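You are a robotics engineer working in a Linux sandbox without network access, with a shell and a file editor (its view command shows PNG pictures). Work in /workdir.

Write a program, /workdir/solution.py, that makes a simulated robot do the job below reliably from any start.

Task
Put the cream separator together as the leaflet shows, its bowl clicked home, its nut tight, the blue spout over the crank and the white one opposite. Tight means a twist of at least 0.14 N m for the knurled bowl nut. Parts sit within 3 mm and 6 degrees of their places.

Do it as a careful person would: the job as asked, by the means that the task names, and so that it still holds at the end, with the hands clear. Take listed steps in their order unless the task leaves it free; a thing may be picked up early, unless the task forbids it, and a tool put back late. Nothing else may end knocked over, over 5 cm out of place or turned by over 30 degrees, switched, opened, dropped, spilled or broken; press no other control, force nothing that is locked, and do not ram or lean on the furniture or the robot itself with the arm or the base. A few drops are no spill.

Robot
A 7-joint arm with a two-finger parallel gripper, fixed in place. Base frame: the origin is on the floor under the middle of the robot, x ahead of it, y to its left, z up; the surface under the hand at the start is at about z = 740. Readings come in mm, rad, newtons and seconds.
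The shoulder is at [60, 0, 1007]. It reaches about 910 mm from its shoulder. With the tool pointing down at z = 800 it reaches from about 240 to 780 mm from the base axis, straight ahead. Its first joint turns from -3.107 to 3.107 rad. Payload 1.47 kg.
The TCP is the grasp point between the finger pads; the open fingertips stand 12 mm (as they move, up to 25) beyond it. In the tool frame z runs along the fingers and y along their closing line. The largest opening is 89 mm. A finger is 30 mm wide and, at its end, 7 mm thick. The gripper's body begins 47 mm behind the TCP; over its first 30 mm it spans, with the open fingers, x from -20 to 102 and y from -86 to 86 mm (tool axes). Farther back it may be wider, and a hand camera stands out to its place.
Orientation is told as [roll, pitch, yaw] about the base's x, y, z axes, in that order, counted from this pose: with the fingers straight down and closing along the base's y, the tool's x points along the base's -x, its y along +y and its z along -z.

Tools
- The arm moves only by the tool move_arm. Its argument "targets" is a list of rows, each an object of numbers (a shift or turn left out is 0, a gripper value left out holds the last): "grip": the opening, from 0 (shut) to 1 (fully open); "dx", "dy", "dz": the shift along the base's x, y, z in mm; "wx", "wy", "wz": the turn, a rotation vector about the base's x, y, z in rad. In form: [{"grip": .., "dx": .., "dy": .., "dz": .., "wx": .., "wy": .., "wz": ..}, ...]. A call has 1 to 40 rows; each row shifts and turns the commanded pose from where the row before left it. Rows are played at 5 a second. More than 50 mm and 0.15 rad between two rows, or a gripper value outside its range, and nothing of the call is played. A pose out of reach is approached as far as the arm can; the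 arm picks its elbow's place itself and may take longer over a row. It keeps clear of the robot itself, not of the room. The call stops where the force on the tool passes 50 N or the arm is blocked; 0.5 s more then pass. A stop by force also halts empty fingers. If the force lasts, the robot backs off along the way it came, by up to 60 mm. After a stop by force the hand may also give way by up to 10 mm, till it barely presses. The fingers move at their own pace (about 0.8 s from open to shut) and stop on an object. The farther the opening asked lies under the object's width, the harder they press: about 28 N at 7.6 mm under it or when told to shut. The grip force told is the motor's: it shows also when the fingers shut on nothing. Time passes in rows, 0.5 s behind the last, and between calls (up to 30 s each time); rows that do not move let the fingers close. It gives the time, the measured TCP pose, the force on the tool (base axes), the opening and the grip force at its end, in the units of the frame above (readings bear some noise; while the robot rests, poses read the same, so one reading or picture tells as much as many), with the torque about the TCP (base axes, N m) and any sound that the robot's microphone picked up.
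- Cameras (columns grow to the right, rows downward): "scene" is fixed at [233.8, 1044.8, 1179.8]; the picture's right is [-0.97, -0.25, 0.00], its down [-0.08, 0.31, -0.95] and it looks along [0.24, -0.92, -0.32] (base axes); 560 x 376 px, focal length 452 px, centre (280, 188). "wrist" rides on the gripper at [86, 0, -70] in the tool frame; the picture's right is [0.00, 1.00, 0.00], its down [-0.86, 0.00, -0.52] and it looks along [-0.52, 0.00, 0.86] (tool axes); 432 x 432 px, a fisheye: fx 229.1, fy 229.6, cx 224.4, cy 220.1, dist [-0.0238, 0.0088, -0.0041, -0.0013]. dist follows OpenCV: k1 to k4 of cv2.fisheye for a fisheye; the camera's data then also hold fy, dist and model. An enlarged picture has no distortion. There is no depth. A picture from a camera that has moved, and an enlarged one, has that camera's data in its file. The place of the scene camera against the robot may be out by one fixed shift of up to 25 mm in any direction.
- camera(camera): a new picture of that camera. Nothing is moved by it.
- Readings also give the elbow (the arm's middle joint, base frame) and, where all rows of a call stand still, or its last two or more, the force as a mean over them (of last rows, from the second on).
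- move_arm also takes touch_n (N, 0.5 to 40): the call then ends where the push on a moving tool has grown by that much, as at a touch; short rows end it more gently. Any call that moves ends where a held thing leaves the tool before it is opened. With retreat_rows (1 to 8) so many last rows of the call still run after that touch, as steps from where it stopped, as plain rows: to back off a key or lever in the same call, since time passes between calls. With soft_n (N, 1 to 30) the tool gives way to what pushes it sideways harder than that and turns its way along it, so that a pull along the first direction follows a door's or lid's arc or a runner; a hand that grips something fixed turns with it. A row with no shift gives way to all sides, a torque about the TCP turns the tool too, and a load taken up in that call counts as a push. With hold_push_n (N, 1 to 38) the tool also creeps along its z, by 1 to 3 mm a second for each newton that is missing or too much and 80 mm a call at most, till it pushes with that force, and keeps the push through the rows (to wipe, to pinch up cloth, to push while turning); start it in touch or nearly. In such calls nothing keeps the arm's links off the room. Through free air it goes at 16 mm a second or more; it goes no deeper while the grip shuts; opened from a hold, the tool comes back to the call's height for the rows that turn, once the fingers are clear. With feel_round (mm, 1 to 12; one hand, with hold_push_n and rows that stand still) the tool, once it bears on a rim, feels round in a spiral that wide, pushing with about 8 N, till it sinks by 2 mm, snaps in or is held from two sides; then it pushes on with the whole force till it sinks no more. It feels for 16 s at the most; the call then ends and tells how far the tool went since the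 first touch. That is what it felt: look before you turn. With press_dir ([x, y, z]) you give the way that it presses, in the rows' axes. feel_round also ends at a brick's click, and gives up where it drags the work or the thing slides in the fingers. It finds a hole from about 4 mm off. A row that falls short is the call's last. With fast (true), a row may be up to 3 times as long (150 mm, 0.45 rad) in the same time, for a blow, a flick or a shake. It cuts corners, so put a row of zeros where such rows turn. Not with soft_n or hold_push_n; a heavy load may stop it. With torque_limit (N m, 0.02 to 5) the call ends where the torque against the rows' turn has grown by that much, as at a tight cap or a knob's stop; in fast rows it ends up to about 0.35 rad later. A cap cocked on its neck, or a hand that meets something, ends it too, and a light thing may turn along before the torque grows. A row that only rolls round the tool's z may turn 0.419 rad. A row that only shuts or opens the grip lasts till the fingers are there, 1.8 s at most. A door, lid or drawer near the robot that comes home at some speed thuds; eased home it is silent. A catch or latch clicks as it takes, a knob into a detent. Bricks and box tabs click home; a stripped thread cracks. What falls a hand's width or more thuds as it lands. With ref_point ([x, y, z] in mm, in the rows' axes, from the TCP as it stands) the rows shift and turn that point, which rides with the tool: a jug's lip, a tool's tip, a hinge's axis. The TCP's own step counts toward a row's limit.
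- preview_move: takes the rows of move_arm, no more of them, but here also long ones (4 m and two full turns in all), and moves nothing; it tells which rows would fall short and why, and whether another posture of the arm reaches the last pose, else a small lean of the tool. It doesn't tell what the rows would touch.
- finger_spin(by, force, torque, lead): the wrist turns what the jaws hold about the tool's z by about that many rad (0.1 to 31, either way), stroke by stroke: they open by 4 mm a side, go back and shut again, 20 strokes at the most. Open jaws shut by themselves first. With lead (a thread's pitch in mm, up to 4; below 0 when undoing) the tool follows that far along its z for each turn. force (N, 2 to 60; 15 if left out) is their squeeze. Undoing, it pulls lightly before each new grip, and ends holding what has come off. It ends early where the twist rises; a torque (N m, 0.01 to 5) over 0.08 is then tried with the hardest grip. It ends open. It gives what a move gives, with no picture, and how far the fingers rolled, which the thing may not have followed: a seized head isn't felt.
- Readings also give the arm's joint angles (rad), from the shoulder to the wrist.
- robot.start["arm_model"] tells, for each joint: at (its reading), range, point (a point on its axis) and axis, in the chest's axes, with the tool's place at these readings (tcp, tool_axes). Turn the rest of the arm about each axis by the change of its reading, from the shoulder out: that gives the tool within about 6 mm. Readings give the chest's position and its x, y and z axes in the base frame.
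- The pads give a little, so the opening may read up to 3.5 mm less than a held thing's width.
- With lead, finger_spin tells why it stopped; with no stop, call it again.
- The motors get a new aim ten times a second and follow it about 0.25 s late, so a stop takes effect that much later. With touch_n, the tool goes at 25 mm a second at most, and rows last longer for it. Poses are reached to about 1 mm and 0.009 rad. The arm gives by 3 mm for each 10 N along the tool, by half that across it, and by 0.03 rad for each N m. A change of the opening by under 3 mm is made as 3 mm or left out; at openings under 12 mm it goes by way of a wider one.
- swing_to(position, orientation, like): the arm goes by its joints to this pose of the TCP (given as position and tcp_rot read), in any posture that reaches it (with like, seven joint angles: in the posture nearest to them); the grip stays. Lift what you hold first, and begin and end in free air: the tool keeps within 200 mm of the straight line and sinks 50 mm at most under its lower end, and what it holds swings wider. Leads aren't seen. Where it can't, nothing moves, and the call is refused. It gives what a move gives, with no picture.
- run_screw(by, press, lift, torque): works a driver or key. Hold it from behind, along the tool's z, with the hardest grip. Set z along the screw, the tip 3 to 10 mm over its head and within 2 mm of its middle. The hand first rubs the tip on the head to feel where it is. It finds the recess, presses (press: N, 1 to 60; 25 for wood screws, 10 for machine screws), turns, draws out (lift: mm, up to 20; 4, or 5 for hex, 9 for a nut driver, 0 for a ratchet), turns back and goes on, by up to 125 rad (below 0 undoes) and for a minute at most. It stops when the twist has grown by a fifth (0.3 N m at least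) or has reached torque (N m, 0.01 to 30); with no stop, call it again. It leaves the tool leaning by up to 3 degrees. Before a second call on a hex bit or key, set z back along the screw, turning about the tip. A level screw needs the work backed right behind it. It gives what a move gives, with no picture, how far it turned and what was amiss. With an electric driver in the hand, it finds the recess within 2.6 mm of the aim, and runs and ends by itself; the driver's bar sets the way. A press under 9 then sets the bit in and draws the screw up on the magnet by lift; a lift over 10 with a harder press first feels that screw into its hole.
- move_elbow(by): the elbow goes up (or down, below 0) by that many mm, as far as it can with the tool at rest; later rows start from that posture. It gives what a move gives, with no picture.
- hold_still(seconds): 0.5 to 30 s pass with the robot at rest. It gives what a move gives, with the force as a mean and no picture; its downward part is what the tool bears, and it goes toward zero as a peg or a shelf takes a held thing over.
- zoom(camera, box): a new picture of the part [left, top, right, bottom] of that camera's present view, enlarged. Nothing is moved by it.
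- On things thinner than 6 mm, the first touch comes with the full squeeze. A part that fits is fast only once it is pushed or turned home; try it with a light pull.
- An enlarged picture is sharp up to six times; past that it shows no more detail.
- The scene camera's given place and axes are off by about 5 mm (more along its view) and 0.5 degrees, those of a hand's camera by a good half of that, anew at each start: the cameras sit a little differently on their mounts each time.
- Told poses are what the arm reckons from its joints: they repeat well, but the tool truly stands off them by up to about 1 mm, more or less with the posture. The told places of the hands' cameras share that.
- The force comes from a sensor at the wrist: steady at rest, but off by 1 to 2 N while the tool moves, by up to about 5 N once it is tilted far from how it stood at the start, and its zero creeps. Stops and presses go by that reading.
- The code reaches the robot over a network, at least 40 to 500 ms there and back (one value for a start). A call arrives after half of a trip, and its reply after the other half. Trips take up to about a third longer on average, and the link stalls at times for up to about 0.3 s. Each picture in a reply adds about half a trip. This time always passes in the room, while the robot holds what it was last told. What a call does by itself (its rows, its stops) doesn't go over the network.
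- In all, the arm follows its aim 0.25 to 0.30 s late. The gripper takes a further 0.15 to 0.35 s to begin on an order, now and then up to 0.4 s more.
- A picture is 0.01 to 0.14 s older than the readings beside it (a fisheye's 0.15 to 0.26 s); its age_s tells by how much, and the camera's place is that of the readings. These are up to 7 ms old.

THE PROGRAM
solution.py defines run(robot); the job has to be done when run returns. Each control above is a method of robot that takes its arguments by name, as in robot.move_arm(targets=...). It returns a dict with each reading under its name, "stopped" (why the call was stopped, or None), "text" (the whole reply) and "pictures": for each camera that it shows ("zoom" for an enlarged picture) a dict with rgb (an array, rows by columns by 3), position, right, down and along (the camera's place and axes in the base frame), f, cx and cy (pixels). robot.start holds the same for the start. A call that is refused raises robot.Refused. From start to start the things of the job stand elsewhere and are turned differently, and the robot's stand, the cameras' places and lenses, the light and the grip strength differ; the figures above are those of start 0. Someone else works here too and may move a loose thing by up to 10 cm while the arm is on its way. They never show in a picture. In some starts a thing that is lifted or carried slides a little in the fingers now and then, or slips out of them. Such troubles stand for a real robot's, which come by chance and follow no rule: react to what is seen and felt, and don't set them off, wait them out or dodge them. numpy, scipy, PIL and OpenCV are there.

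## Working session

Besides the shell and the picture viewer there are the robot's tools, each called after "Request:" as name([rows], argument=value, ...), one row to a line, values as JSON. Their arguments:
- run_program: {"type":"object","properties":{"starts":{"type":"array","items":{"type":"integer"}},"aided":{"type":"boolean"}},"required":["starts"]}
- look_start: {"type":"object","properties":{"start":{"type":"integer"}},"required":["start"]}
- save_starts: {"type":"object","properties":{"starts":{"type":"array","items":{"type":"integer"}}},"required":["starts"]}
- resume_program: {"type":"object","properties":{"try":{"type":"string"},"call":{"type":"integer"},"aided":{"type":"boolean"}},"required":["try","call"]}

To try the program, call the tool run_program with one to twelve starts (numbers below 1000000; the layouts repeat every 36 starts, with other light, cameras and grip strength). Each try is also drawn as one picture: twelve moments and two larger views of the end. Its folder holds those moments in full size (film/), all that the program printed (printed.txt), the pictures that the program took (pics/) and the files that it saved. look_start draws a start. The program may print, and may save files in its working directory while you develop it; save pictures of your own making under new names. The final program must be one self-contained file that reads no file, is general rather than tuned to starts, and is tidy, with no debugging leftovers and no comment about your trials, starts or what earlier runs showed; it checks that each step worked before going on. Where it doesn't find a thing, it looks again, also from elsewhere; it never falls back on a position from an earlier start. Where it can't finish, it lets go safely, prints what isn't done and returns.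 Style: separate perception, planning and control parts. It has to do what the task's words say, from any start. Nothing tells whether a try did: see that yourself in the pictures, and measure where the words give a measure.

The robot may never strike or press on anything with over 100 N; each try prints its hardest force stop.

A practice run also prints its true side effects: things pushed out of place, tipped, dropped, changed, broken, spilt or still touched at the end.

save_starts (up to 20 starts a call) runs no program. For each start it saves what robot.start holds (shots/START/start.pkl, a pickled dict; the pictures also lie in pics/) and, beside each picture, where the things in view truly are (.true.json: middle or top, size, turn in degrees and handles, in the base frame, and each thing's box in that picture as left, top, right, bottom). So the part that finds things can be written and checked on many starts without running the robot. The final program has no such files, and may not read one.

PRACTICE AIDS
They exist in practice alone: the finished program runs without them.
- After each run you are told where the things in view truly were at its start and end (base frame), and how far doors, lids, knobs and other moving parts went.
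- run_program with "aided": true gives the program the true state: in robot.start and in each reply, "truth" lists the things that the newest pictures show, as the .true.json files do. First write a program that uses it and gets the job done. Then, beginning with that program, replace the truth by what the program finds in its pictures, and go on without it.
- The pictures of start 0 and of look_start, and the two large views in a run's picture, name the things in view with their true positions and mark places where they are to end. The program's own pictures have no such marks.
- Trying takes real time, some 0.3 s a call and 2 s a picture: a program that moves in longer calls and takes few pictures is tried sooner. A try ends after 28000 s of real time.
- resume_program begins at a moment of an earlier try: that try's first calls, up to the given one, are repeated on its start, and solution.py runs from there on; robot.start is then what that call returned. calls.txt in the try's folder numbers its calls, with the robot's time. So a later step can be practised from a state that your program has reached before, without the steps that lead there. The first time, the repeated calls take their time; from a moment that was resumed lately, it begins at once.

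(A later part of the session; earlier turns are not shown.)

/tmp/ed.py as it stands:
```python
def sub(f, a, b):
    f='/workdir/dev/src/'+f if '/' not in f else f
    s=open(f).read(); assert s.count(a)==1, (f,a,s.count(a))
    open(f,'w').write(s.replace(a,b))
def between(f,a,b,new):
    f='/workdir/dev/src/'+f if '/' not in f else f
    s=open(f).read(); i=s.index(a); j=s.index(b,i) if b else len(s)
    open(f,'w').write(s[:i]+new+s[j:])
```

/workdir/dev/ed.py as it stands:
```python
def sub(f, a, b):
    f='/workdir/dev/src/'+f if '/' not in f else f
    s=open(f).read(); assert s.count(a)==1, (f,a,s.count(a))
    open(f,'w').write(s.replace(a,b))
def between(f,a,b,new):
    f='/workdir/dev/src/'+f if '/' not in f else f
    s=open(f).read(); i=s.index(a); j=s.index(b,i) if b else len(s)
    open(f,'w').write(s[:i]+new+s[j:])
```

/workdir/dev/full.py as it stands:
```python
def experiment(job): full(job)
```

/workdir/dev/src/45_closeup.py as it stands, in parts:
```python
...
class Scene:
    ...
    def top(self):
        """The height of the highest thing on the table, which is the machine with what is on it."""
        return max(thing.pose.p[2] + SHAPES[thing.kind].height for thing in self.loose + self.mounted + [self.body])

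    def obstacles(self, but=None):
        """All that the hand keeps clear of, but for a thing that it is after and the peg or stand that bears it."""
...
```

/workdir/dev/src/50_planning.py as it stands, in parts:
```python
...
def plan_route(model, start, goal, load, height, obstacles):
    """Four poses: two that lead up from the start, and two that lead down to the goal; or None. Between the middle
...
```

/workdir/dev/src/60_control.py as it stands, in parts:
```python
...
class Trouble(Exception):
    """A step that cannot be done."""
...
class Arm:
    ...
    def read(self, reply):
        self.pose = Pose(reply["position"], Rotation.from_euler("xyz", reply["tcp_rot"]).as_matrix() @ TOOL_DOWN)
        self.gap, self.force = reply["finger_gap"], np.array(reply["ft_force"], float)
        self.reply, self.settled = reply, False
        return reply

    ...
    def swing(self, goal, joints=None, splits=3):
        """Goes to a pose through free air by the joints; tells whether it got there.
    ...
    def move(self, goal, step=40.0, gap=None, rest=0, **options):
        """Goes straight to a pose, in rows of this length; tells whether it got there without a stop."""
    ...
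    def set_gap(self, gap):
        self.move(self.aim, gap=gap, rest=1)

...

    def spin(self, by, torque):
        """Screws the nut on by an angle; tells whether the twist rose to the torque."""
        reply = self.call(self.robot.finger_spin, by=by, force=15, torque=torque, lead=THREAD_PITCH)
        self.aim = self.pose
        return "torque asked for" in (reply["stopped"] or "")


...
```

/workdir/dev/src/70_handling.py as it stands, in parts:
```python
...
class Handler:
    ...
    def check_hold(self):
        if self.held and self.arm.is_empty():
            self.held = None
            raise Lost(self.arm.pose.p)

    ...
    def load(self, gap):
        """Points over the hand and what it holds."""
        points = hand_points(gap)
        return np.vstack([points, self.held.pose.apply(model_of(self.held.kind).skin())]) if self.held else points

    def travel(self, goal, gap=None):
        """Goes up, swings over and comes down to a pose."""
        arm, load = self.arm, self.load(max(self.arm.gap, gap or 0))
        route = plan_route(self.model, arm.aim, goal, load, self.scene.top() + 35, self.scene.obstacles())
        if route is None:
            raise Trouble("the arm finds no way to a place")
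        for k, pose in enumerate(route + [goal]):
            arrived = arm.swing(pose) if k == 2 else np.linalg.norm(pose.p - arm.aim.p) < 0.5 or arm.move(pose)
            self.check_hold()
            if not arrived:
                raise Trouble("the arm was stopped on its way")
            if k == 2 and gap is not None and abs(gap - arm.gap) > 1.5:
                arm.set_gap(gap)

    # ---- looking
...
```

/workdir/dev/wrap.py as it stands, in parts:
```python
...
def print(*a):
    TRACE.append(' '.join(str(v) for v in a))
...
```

Request:
run_program(starts=[26,27,28,29,30,31])

```text
start 26: the program ran to its end; ended at 623 s after 404 calls; force stops 0; side effects: none; picture: runs/075_start26/film.png
truly, at the start (base frame, mm): bowl ring middle [456.0, 205.0, 753.0], turned -110.0 degrees; disc carrier middle [743.0, -51.0, 762.0], turned 25.0 degrees; separator disc middle [609.0, 449.0, 771.0], turned -84.0 degrees; separator disc middle [617.0, 380.0, 771.0], turned -84.0 degrees; separator disc middle [625.0, 310.0, 771.0], turned -84.0 degrees; separator disc middle [632.0, 240.0, 771.0], turned -84.0 degrees; separator disc middle [693.0, 458.0, 771.0], turned -84.0 degrees; separator disc middle [700.0, 389.0, 771.0], turned -84.0 degrees; separator disc middle [708.0, 319.0, 771.0], turned -84.0 degrees; top disc middle [716.0, 250.0, 777.0], turned -84.0 degrees; bowl hood middle [424.0, 76.0, 768.0], turned -3.0 degrees; skim milk spout middle [589.0, -229.0, 764.0], turned 94.0 degrees; cream spout middle [473.0, -456.0, 756.0], turned -77.0 degrees; float chamber middle [762.0, -246.0, 763.0], turned 84.0 degrees; milk float middle [748.0, 55.0, 750.0], turned 62.0 degrees; milk tank middle [677.0, -475.0, 784.0],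 turned -47.0 degrees
truly, at the end (base frame, mm): bowl ring middle [630.0, -1.0, 874.0], turned -180.0 degrees; bowl hood middle [630.0, 0.0, 904.0], turned -15.0 degrees; skim milk spout middle [589.0, -229.0, 764.0], turned 94.0 degrees; cream spout middle [473.0, -456.0, 756.0], turned -77.0 degrees; float chamber middle [762.0, -246.0, 763.0], turned 84.0 degrees; milk float middle [748.0, 55.0, 750.0], turned 62.0 degrees; milk tank middle [677.0, -475.0, 784.0], turned -47.0 degrees; tap plug middle [724.0, 180.0, 804.0], turned -84.0 degrees; bowl bottom middle [630.0, 0.0, 904.0], turned -17.0 degrees; knurled bowl nut middle [447.0, 405.0, 747.0], turned -101.0 degrees; separator crank middle [630.0, -92.0, 774.0], turned to 0.0 degrees (shut 0.0, open 360.0)
truly, parts that move: separator crank turns from 0 (shut) to 360 (open) degrees: 0 at the start, 0 to 0 on the way, 0 at the end
Stopped: the arm was stopped on its way. Not in place: nut, white spout, blue spout, chamber, float, tank, plug.

start 27: the program ran to its end; ended at 1039 s after 590 calls; force stops 0; side effects: none; picture: runs/075_start27/film.png
truly, at the start (base frame, mm): bowl ring middle [461.0, 175.0, 753.0], turned -88.0 degrees; disc carrier middle [787.0, 50.0, 762.0], turned -132.0 degrees; separator disc middle [611.0, 386.0, 771.0], turned -91.0 degrees; separator disc middle [609.0, 316.0, 771.0], turned -91.0 degrees; separator disc middle [608.0, 246.0, 771.0], turned -91.0 degrees; separator disc middle [606.0, 176.0, 771.0], turned -91.0 degrees; separator disc middle [695.0, 384.0, 771.0], turned -91.0 degrees; separator disc middle [693.0, 314.0, 771.0], turned -91.0 degrees; separator disc middle [692.0, 244.0, 771.0], turned -91.0 degrees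; top disc middle [690.0, 174.0, 777.0], turned -91.0 degrees; bowl hood middle [847.0, 176.0, 768.0], turned -113.0 degrees; skim milk spout middle [526.0, -280.0, 764.0], turned -175.0 degrees; cream spout middle [476.0, -469.0, 756.0], turned -78.0 degrees; float chamber middle [746.0, -298.0, 763.0], turned -163.0 degrees; milk float middle [487.0, -96.0, 750.0], turned -63.0 degrees; milk tank middle [665.0, -491.0, 784.0], turned 7.0 degrees
truly, at the end (base frame, mm): skim milk spout middle [629.0, -66.0, 892.0], turned -88.0 degrees; cream spout middle [631.0, -135.0, 922.0], turned -90.0 degrees; float chamber middle [631.0, -100.0, 955.0], turned -78.0 degrees; milk tank middle [630.0, -101.0, 1015.0], turned 33.0 degrees; tap plug middle [630.0, -101.0, 1035.0], turned -111.0 degrees
The separator is put together.

start 28: the program ran to its end; ended at 1116 s after 570 calls; force stops 0; side effects: none; picture: runs/075_start28/film.png
truly, at the start (base frame, mm): bowl ring middle [355.0, 214.0, 753.0], turned -83.0 degrees; disc carrier middle [652.0, -63.0, 762.0], turned -172.0 degrees; separator disc middle [507.0, 407.0, 771.0], turned -80.0 degrees; separator disc middle [519.0, 338.0, 771.0], turned -80.0 degrees; separator disc middle [532.0, 269.0, 771.0], turned -80.0 degrees; separator disc middle [544.0, 200.0, 771.0], turned -80.0 degrees; separator disc middle [589.0, 422.0, 771.0], turned -80.0 degrees; separator disc middle [602.0, 353.0, 771.0], turned -80.0 degrees; separator disc middle [614.0, 284.0, 771.0], turned -80.0 degrees; top disc middle [627.0, 215.0, 777.0], turned -80.0 degrees; bowl hood middle [346.0, 495.0, 768.0], turned 20.0 degrees; skim milk spout middle [418.0, -223.0, 764.0], turned 107.0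 degrees; cream spout middle [406.0, -496.0, 756.0], turned 44.0 degrees; float chamber middle [601.0, -267.0, 763.0], turned -134.0 degrees; milk float middle [385.0, -20.0, 750.0], turned -132.0 degrees; milk tank middle [629.0, -498.0, 784.0], turned -15.0 degrees
truly, at the end (base frame, mm): skim milk spout middle [529.0, -16.0, 892.0], turned -90.0 degrees; cream spout middle [531.0, -85.0, 922.0], turned -90.0 degrees; float chamber middle [530.0, -50.0, 955.0], turned -113.0 degrees; milk tank middle [531.0, -50.0, 1015.0], turned 49.0 degrees; tap plug middle [531.0, -50.0, 1035.0], turned -100.0 degrees
The separator is put together.

start 29: the program ran to its end; ended at 1254 s after 669 calls; force stops 0; side effects: none; picture: runs/075_start29/film.png
truly, at the start (base frame, mm): bowl ring middle [407.0, 218.0, 753.0], turned -82.0 degrees; disc carrier middle [519.0, 99.0, 774.0], turned 115.0 degrees; separator disc middle [553.0, 395.0, 771.0], turned -90.0 degrees; separator disc middle [553.0, 325.0, 771.0], turned -90.0 degrees; separator disc middle [553.0, 255.0, 771.0], turned -90.0 degrees; separator disc middle [553.0, 185.0, 771.0], turned -90.0 degrees; separator disc middle [637.0, 395.0, 771.0], turned -90.0 degrees; separator disc middle [637.0, 325.0, 771.0], turned -90.0 degrees; separator disc middle [637.0, 255.0, 771.0], turned -90.0 degrees; top disc middle [637.0, 185.0, 777.0], turned -90.0 degrees; bowl hood middle [403.0, 381.0, 768.0], turned -37.0 degrees; skim milk spout middle [462.0, -261.0, 764.0], turned -34.0 degrees; cream spout middle [427.0, -499.0, 756.0], turned 85.0 degrees; float chamber middle [440.0, -51.0, 763.0], turned 130.0 degrees; milk float middle [670.0, -165.0, 750.0], turned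 61.0 degrees; milk tank middle [607.0, -468.0, 784.0], turned -100.0 degrees
truly, at the end (base frame, mm): skim milk spout middle [581.0, -16.0, 892.0], turned -91.0 degrees; cream spout middle [580.0, -85.0, 922.0], turned -91.0 degrees; float chamber middle [581.0, -50.0, 955.0], turned 161.0 degrees; milk tank middle [580.0, -51.0, 1015.0], turned -50.0 degrees; tap plug middle [580.0, -51.0, 1035.0], turned 31.0 degrees
The separator is put together.

start 30: the program ran to its end; ended at 1044 s after 594 calls; force stops 0; side effects: none; picture: runs/075_start30/film.png
truly, at the start (base frame, mm): bowl ring middle [413.0, 249.0, 753.0], turned -104.0 degrees; disc carrier middle [742.0, 307.0, 762.0], turned -167.0 degrees; separator disc middle [538.0, 405.0, 771.0], turned -87.0 degrees; separator disc middle [541.0, 336.0, 771.0], turned -87.0 degrees; separator disc middle [545.0, 266.0, 771.0], turned -87.0 degrees; separator disc middle [548.0, 196.0, 771.0], turned -87.0 degrees; separator disc middle [622.0, 409.0, 771.0], turned -87.0 degrees; separator disc middle [625.0, 339.0, 771.0], turned -87.0 degrees; separator disc middle [628.0, 270.0, 771.0], turned -87.0 degrees; top disc middle [632.0, 200.0, 777.0], turned -87.0 degrees; bowl hood middle [430.0, 108.0, 768.0], turned 49.0 degrees; skim milk spout middle [461.0, -215.0, 764.0], turned -85.0 degrees; cream spout middle [468.0, -562.0, 756.0], turned -66.0 degrees; float chamber middle [637.0, -217.0, 763.0], turned -50.0 degrees; milk float middle [778.0, 138.0, 750.0], turned 70.0 degrees; milk tank middle [673.0, -405.0, 784.0], turned -91.0 degrees
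truly, at the end (base frame, mm): skim milk spout middle [581.0, -16.0, 892.0], turned -92.0 degrees; cream spout middle [581.0, -85.0, 922.0], turned -90.0 degrees; float chamber middle [580.0, -50.0, 955.0], turned 7.0 degrees; milk tank middle [580.0, -51.0, 1015.0], turned -39.0 degrees; tap plug middle [581.0, -51.0, 1035.0], turned 32.0 degrees
The separator is put together.

start 31: the program ran to its end; ended at 1035 s after 577 calls; force stops 0; side effects: none; picture: runs/075_start31/film.png
truly, at the start (base frame, mm): bowl ring middle [295.0, 386.0, 753.0], turned -85.0 degrees; disc carrier middle [643.0, 445.0, 762.0], turned 104.0 degrees; separator disc middle [441.0, 508.0, 771.0], turned -85.0 degrees; separator disc middle [447.0, 439.0, 771.0], turned -85.0 degrees; separator disc middle [453.0, 369.0, 771.0], turned -85.0 degrees; separator disc middle [459.0, 299.0, 771.0], turned -85.0 degrees; separator disc middle [524.0, 516.0, 771.0], turned -85.0 degrees; separator disc middle [530.0, 446.0, 771.0], turned -85.0 degrees; separator disc middle [537.0, 376.0, 771.0], turned -85.0 degrees; top disc middle [543.0, 306.0, 777.0], turned -85.0 degrees; bowl hood middle [321.0, 498.0, 768.0], turned -25.0 degrees; skim milk spout middle [371.0, -165.0, 764.0], turned 178.0 degrees; cream spout middle [331.0, -389.0, 756.0], turned 132.0 degrees; float chamber middle [589.0, -98.0, 763.0], turned 104.0 degrees; milk float middle [619.0, 88.0, 750.0], turned 73.0 degrees; milk tank middle [558.0, -350.0, 784.0], turned 15.0 degrees
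truly, at the end (base frame, mm): skim milk spout middle [481.0, 135.0, 892.0], turned -90.0 degrees; cream spout middle [481.0, 65.0, 922.0], turned -89.0 degrees; float chamber middle [481.0, 99.0, 955.0], turned 141.0 degrees; milk tank middle [480.0, 100.0, 1015.0], turned 64.0 degrees; tap plug middle [480.0, 99.0, 1035.0], turned -99.0 degrees; separator crank middle [480.0, 8.0, 774.0], turned to 0.0 degrees (shut 0.0, open 360.0)
truly, parts that move: separator crank turns from 0 (shut) to 360 (open) degrees: 0 at the start, 0 to 0 on the way, 0 at the end
The separator is put together.
```

```bash
cd /workdir; ls runs/075_start26 runs/075_start26/film; tail -32 runs/075_start26/calls.txt | cut -c1-400; ls runs/075_start26/pics | tail
```

```text
runs/075_start26:
calls.txt
film
film.png
pics
printed.txt
solution.py

runs/075_start26/film:
00_0s.png
01_25s.png
02_92s.png
03_112s.png
04_147s.png
05_185s.png
06_229s.png
07_286s.png
08_354s.png
09_414s.png
10_512s.png
11_623s.png
373 573.6 s move_arm
374 576.7 s move_arm
375 577.1 s zoom
376 579.6 s move_arm
377 581.2 s move_arm
378 582.1 s move_arm
379 582.6 s zoom
380 585.1 s move_arm
381 587.0 s swing_to
382 588.0 s move_arm
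383 588.4 s zoom
384 592.2 s move_arm
385 592.7 s zoom
386 593.7 s move_arm
387 594.1 s zoom
388 596.7 s move_arm
389 598.2 s move_arm
390 599.5 s move_arm
391 599.9 s zoom
392 603.7 s swing_to
393 606.0 s move_arm
394 607.7 s move_arm
395 608.1 s zoom
396 609.6 s move_arm
397 611.3 s move_arm
398 611.7 s zoom
399 613.5 s move_arm
400 615.2 s move_arm
401 616.5 s move_arm
402 617.6 s move_arm
403 620.0 s move_arm
404 622.6 s swing_to
425_zoom.json
425_zoom.png
427_zoom.json
427_zoom.png
432_zoom.json
432_zoom.png
436_zoom.json
436_zoom.png
439_zoom.json
439_zoom.png
```

View /workdir/runs/075_start26/film.png

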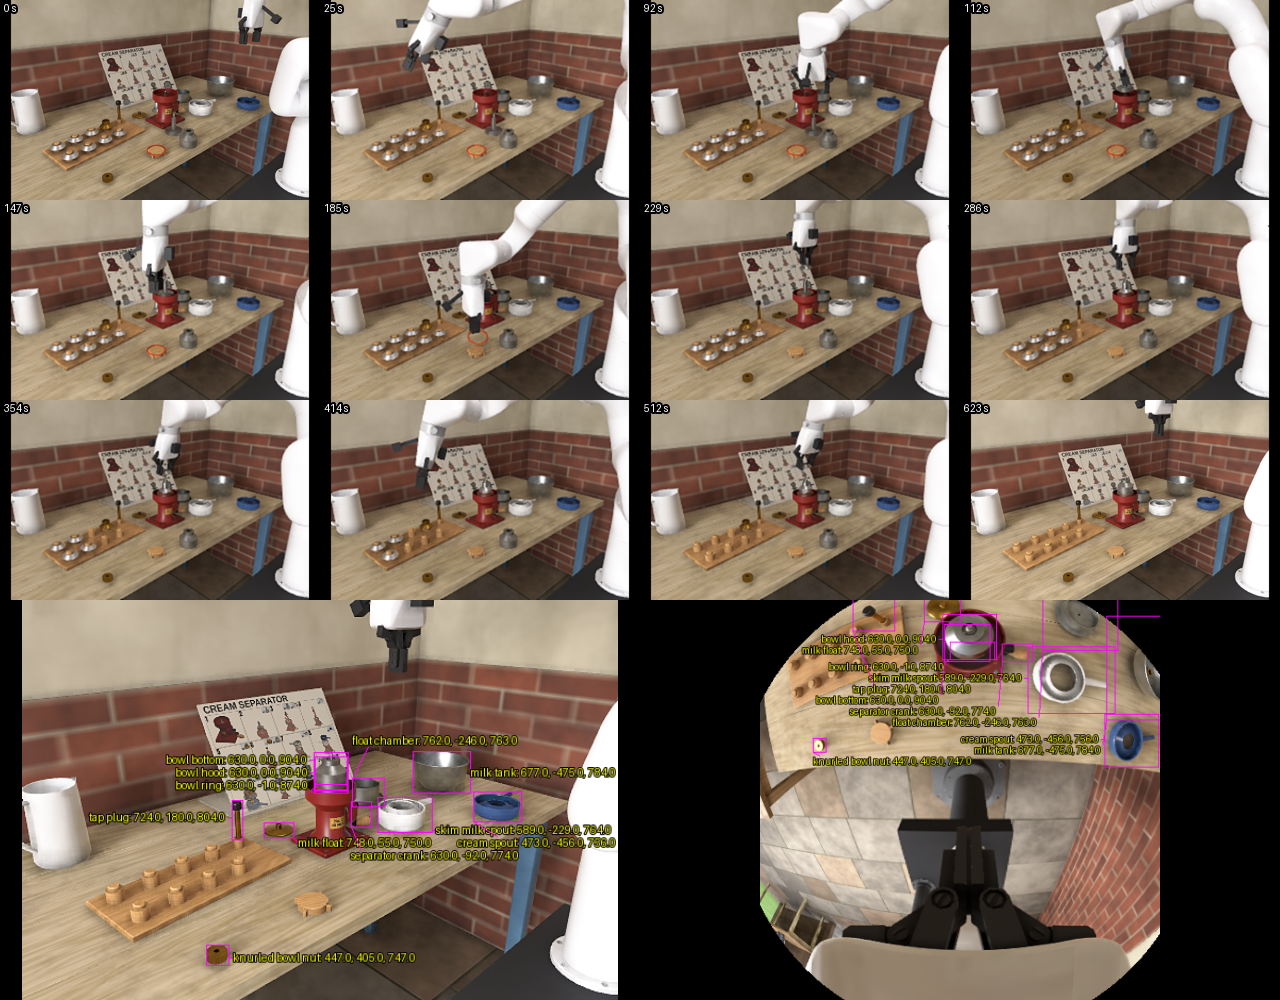

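```bash
cd /workdir && cp solution.py /tmp/final_075.py && cat > solution.py <<'E'
def run(robot):
    print(robot.start["stopped"]); print(robot.start["text"])
E
python3 - <<'E'
import cv2,glob,json
fs=sorted(glob.glob('/workdir/runs/075_start26/pics/*_zoom.png'))[-3:]
ims=[cv2.resize(cv2.imread(f),(420,420)) for f in fs]
cv2.imwrite('/tmp/m.png',cv2.hconcat(ims))
for f in fs: print(f, json.load(open(f[:-3]+'json')).get('position'))
E
```

```text
/workdir/runs/075_start26/pics/432_zoom.png [714.9, 0.8, 1072.5]
/workdir/runs/075_start26/pics/436_zoom.png [503.5, 470.7, 903.7]
/workdir/runs/075_start26/pics/439_zoom.png [504.6, 471.3, 837.4]
```

Request:
resume_program(try="075_start26", call=402)

```text
start 26: the program ran to its end; ended at 618 s after 0 calls; force stops 0; side effects: none; picture: runs/076_start26/film.png
truly, at the start (base frame, mm): bowl ring middle [456.0, 205.0, 753.0], turned -110.0 degrees; disc carrier middle [743.0, -51.0, 762.0], turned 25.0 degrees; separator disc middle [609.0, 449.0, 771.0], turned -84.0 degrees; separator disc middle [617.0, 380.0, 771.0], turned -84.0 degrees; separator disc middle [625.0, 310.0, 771.0], turned -84.0 degrees; separator disc middle [632.0, 240.0, 771.0], turned -84.0 degrees; separator disc middle [693.0, 458.0, 771.0], turned -84.0 degrees; separator disc middle [700.0, 389.0, 771.0], turned -84.0 degrees; separator disc middle [708.0, 319.0, 771.0], turned -84.0 degrees; top disc middle [716.0, 250.0, 777.0], turned -84.0 degrees; bowl hood middle [424.0, 76.0, 768.0], turned -3.0 degrees; skim milk spout middle [589.0, -229.0, 764.0], turned 94.0 degrees; cream spout middle [473.0, -456.0, 756.0], turned -77.0 degrees; float chamber middle [762.0, -246.0, 763.0], turned 84.0 degrees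; milk float middle [748.0, 55.0, 750.0], turned 62.0 degrees; milk tank middle [677.0, -475.0, 784.0], turned -47.0 degrees
truly, at the end (base frame, mm): bowl ring middle [630.0, -1.0, 874.0], turned -180.0 degrees; bowl hood middle [630.0, 0.0, 904.0], turned -15.0 degrees; skim milk spout middle [589.0, -229.0, 764.0], turned 94.0 degrees; cream spout middle [473.0, -456.0, 756.0], turned -77.0 degrees; float chamber middle [762.0, -246.0, 763.0], turned 84.0 degrees; milk float middle [748.0, 55.0, 750.0], turned 62.0 degrees; milk tank middle [677.0, -475.0, 784.0], turned -47.0 degrees; tap plug middle [724.0, 180.0, 804.0], turned -84.0 degrees; bowl bottom middle [630.0, 0.0, 904.0], turned -17.0 degrees; knurled bowl nut middle [447.0, 405.0, 747.0], turned -101.0 degrees; ring holder middle [455.0, 206.0, 747.0], turned -111.0 degrees; disc holder middle [666.0, 315.0, 760.0], turned -84.0 degrees
stopped in row 1: the held thing left the tool; the commanded pose is now the measured one
time: 617.6
position: [445.8, 406.8, 854.0]
tcp_rot: [-0.002, -0.002, -2.326]
ft_force: [-0.2, -0.3, 0.1]
torque: [0.06, -0.03, -0.03]
finger_gap: 0.0
grasp_force: 20.6
joint angles: [0.787, 0.424, 0.026, 1.815, -0.012, 0.904, 0.005]
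elbow: [178.1, 120.1, 1251.9]
joints allow a turn about the tool's z of: [3.665, -3.665]
chest position: [-0.0, 0.2, 1007.0]
chest axes: [[1.0, 0.0, 0.0], [0.0, 1.0, 0.0], [0.0, 0.0, 1.0]]
stopped in row 1: the held thing left the tool; the commanded pose is now the measured one
```

View /tmp/m.png

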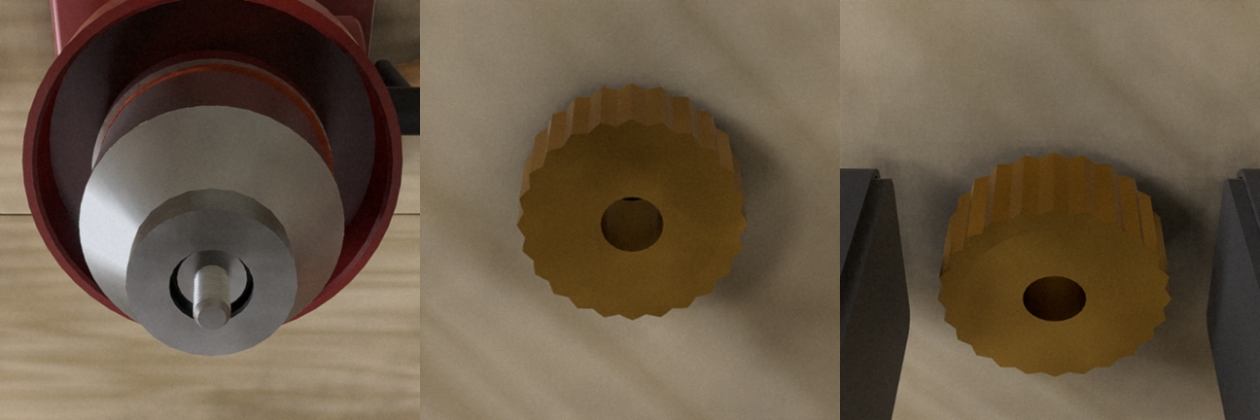

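```bash
cd /workdir && cat runs/*/trace.txt | grep -o "stopped[^|]*" | sed 's/[0-9.]\+/N/g' | cut -c1-170 | sort | uniq -c | sort -rn | head -20; cat runs/*/trace.txt | grep -o "out of reach[^|]*" | sed 's/[0-9.]\+/N/g' | cut -c1-200| sort | uniq -c | sort -rn | head
```

```text
    940 stopped in row N: TOUCH
     55 stopped in row N: the held thing left the tool; the commanded pose is now the measured one
     52 stopped: the twist at the wrist rose to the torque asked for
      9 stopped in row N: the arm was blocked (forearm on something outside); the commanded pose is now the measured one
      3 stopped: the held thing left the tool; the commanded pose is now the measured one
      3 stopped in row N: the force on the tool passed its limit at N N (the readings are from after the stop); the commanded pose is now the measured one
      1 stopped', None), ('mean force', [-N, N, -N]), ('torque', [-N, N, N]), ('finger_gap', N), ('grasp_force', N), ('fingers rolled', N), ('strokes', N)]
      1 stopped', 'the twist at the wrist rose to the torque asked for'), ('mean force', [-N, N, -N]), ('torque', [N, -N, N]), ('finger_gap', N), ('grasp_force', N), ('fingers ro
      1 stopped', 'the twist at the wrist rose to the torque asked for'), ('mean force', [-N, N, -N]), ('torque', [-N, -N, N]), ('finger_gap', N), ('grasp_force', N), ('fingers r
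      1 stopped in row N: the torque grew by the amount asked; the commanded pose is now the measured one
      5 out of reach, approached as far as the arm can: row N (row N: joint N, N at its end (N is at the shoulder); short by N mm and N rad)
      3 out of reach, approached as far as the arm can: row N (row N: joint N at its end (N is at the shoulder); short by N mm and N rad)
      2 out of reach, approached as far as the arm can: row N (row N: the arm is stretched; short by N mm and N rad) 
      1 out of reach, approached as far as the arm can: row N (row N: the arm is stretched; short by N mm and N rad)
```

View /workdir/runs/075_start29/film.png

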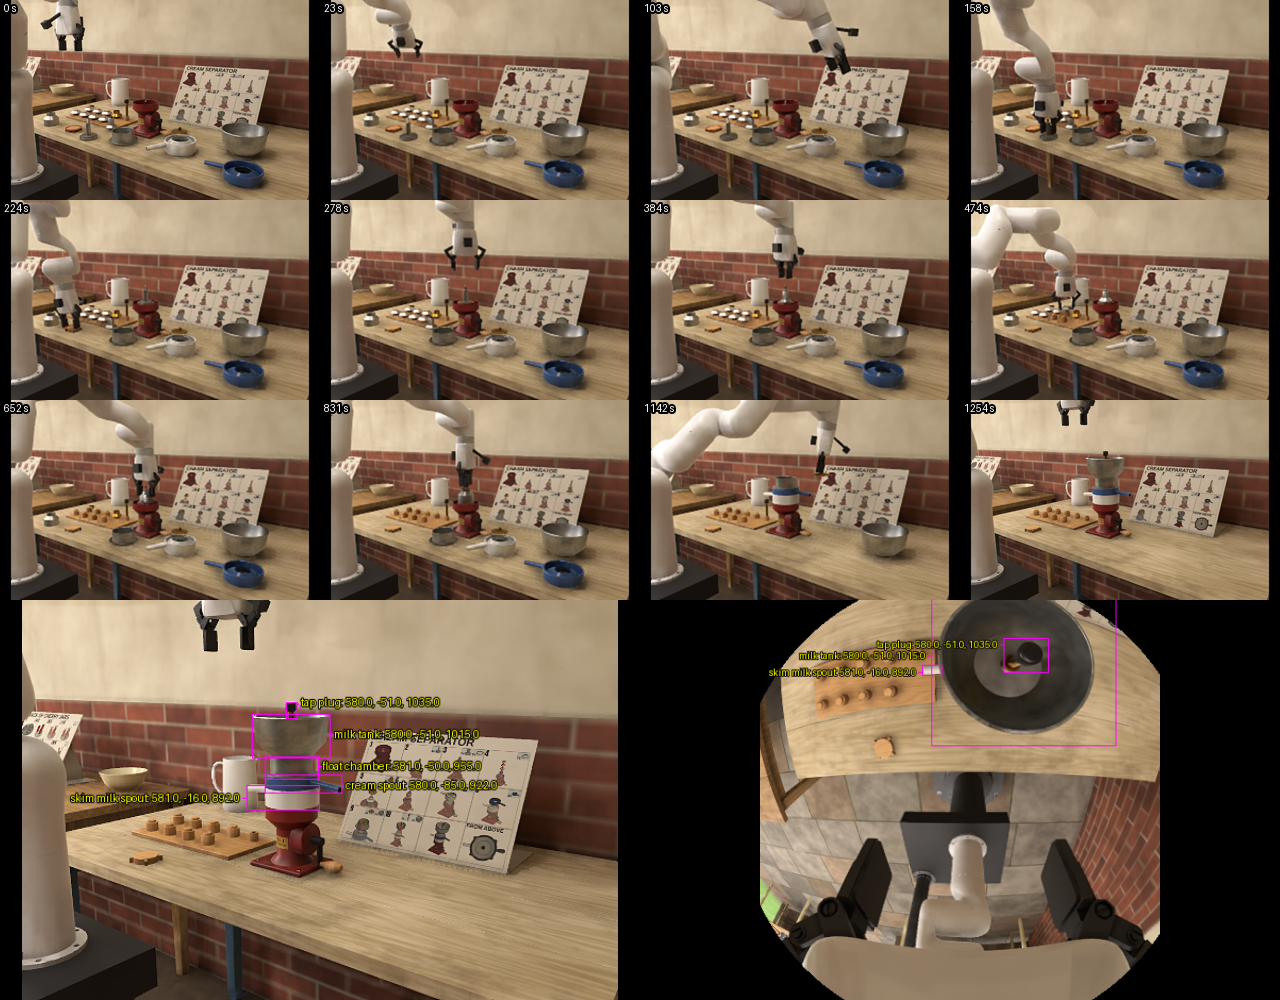

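```bash
cd /workdir && python3 - <<'E'
exec(open('/workdir/dev/ed.py').read())
sub('60_control.py','''    def spin(self, by, torque):''','''    def has_bumped(self):
        """Whether the last call ended because the arm or the tool ran into something."""
        return any(words in (self.reply["stopped"] or "") for words in ("blocked", "passed its limit"))

    def spin(self, by, torque):''')
sub('70_handling.py','''    def travel(self, goal, gap=None):
        """Goes up, swings over and comes down to a pose."""
        arm, load = self.arm, self.load(max(self.arm.gap, gap or 0))
        route = plan_route(self.model, arm.aim, goal, load, self.scene.top() + 35, self.scene.obstacles())
        if route is None:
            raise Trouble("the arm finds no way to a place")
        for k, pose in enumerate(route + [goal]):
            arrived = arm.swing(pose) if k == 2 else np.linalg.norm(pose.p - arm.aim.p) < 0.5 or arm.move(pose)
            self.check_hold()
            if not arrived:
                raise Trouble("the arm was stopped on its way")
            if k == 2 and gap is not None and abs(gap - arm.gap) > 1.5:
                arm.set_gap(gap)
''','''    def follow(self, route, gap):
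        """Goes along a route, swinging to its third pose and setting the opening there; tells whether it got through."""
        arm = self.arm
        for k, pose in enumerate(route):
            arrived = arm.swing(pose) if k == 2 else np.linalg.norm(pose.p - arm.aim.p) < 0.5 or arm.move(pose)
            self.check_hold()
            if not arrived:
                return False
            if k == 2 and gap is not None and abs(gap - arm.gap) > 1.5:
                arm.set_gap(gap)
        return True

    def travel(self, goal, gap=None):
        """Goes up, swings over and comes down to a pose. After a stop that was no bump, it plans its way anew."""
        for _ in range(3):
            load = self.load(max(self.arm.gap, gap or 0))
            route = plan_route(self.model, self.arm.aim, goal, load, self.scene.top() + 35, self.scene.obstacles())
            if route is None:
                raise Trouble("the arm finds no way to a place")
            if self.follow(route + [goal], gap):
                return
            if self.arm.has_bumped():
                break
        raise Trouble("the arm was stopped on its way")
''')
sub('70_handling.py','''"""Goes along a route, swinging to its third pose and setting the opening there; tells whether it got through."""''','''"""Goes along a route, swinging to its third pose and setting the opening there; tells whether it arrived."""''')
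E
python3 dev/build.py final && awk 'length>120{print FILENAME": "FNR": "length}' solution.py; cp solution.py /tmp/final_077.py; python3 dev/build.py dev dev/full.py
```

```text
(no output)
```

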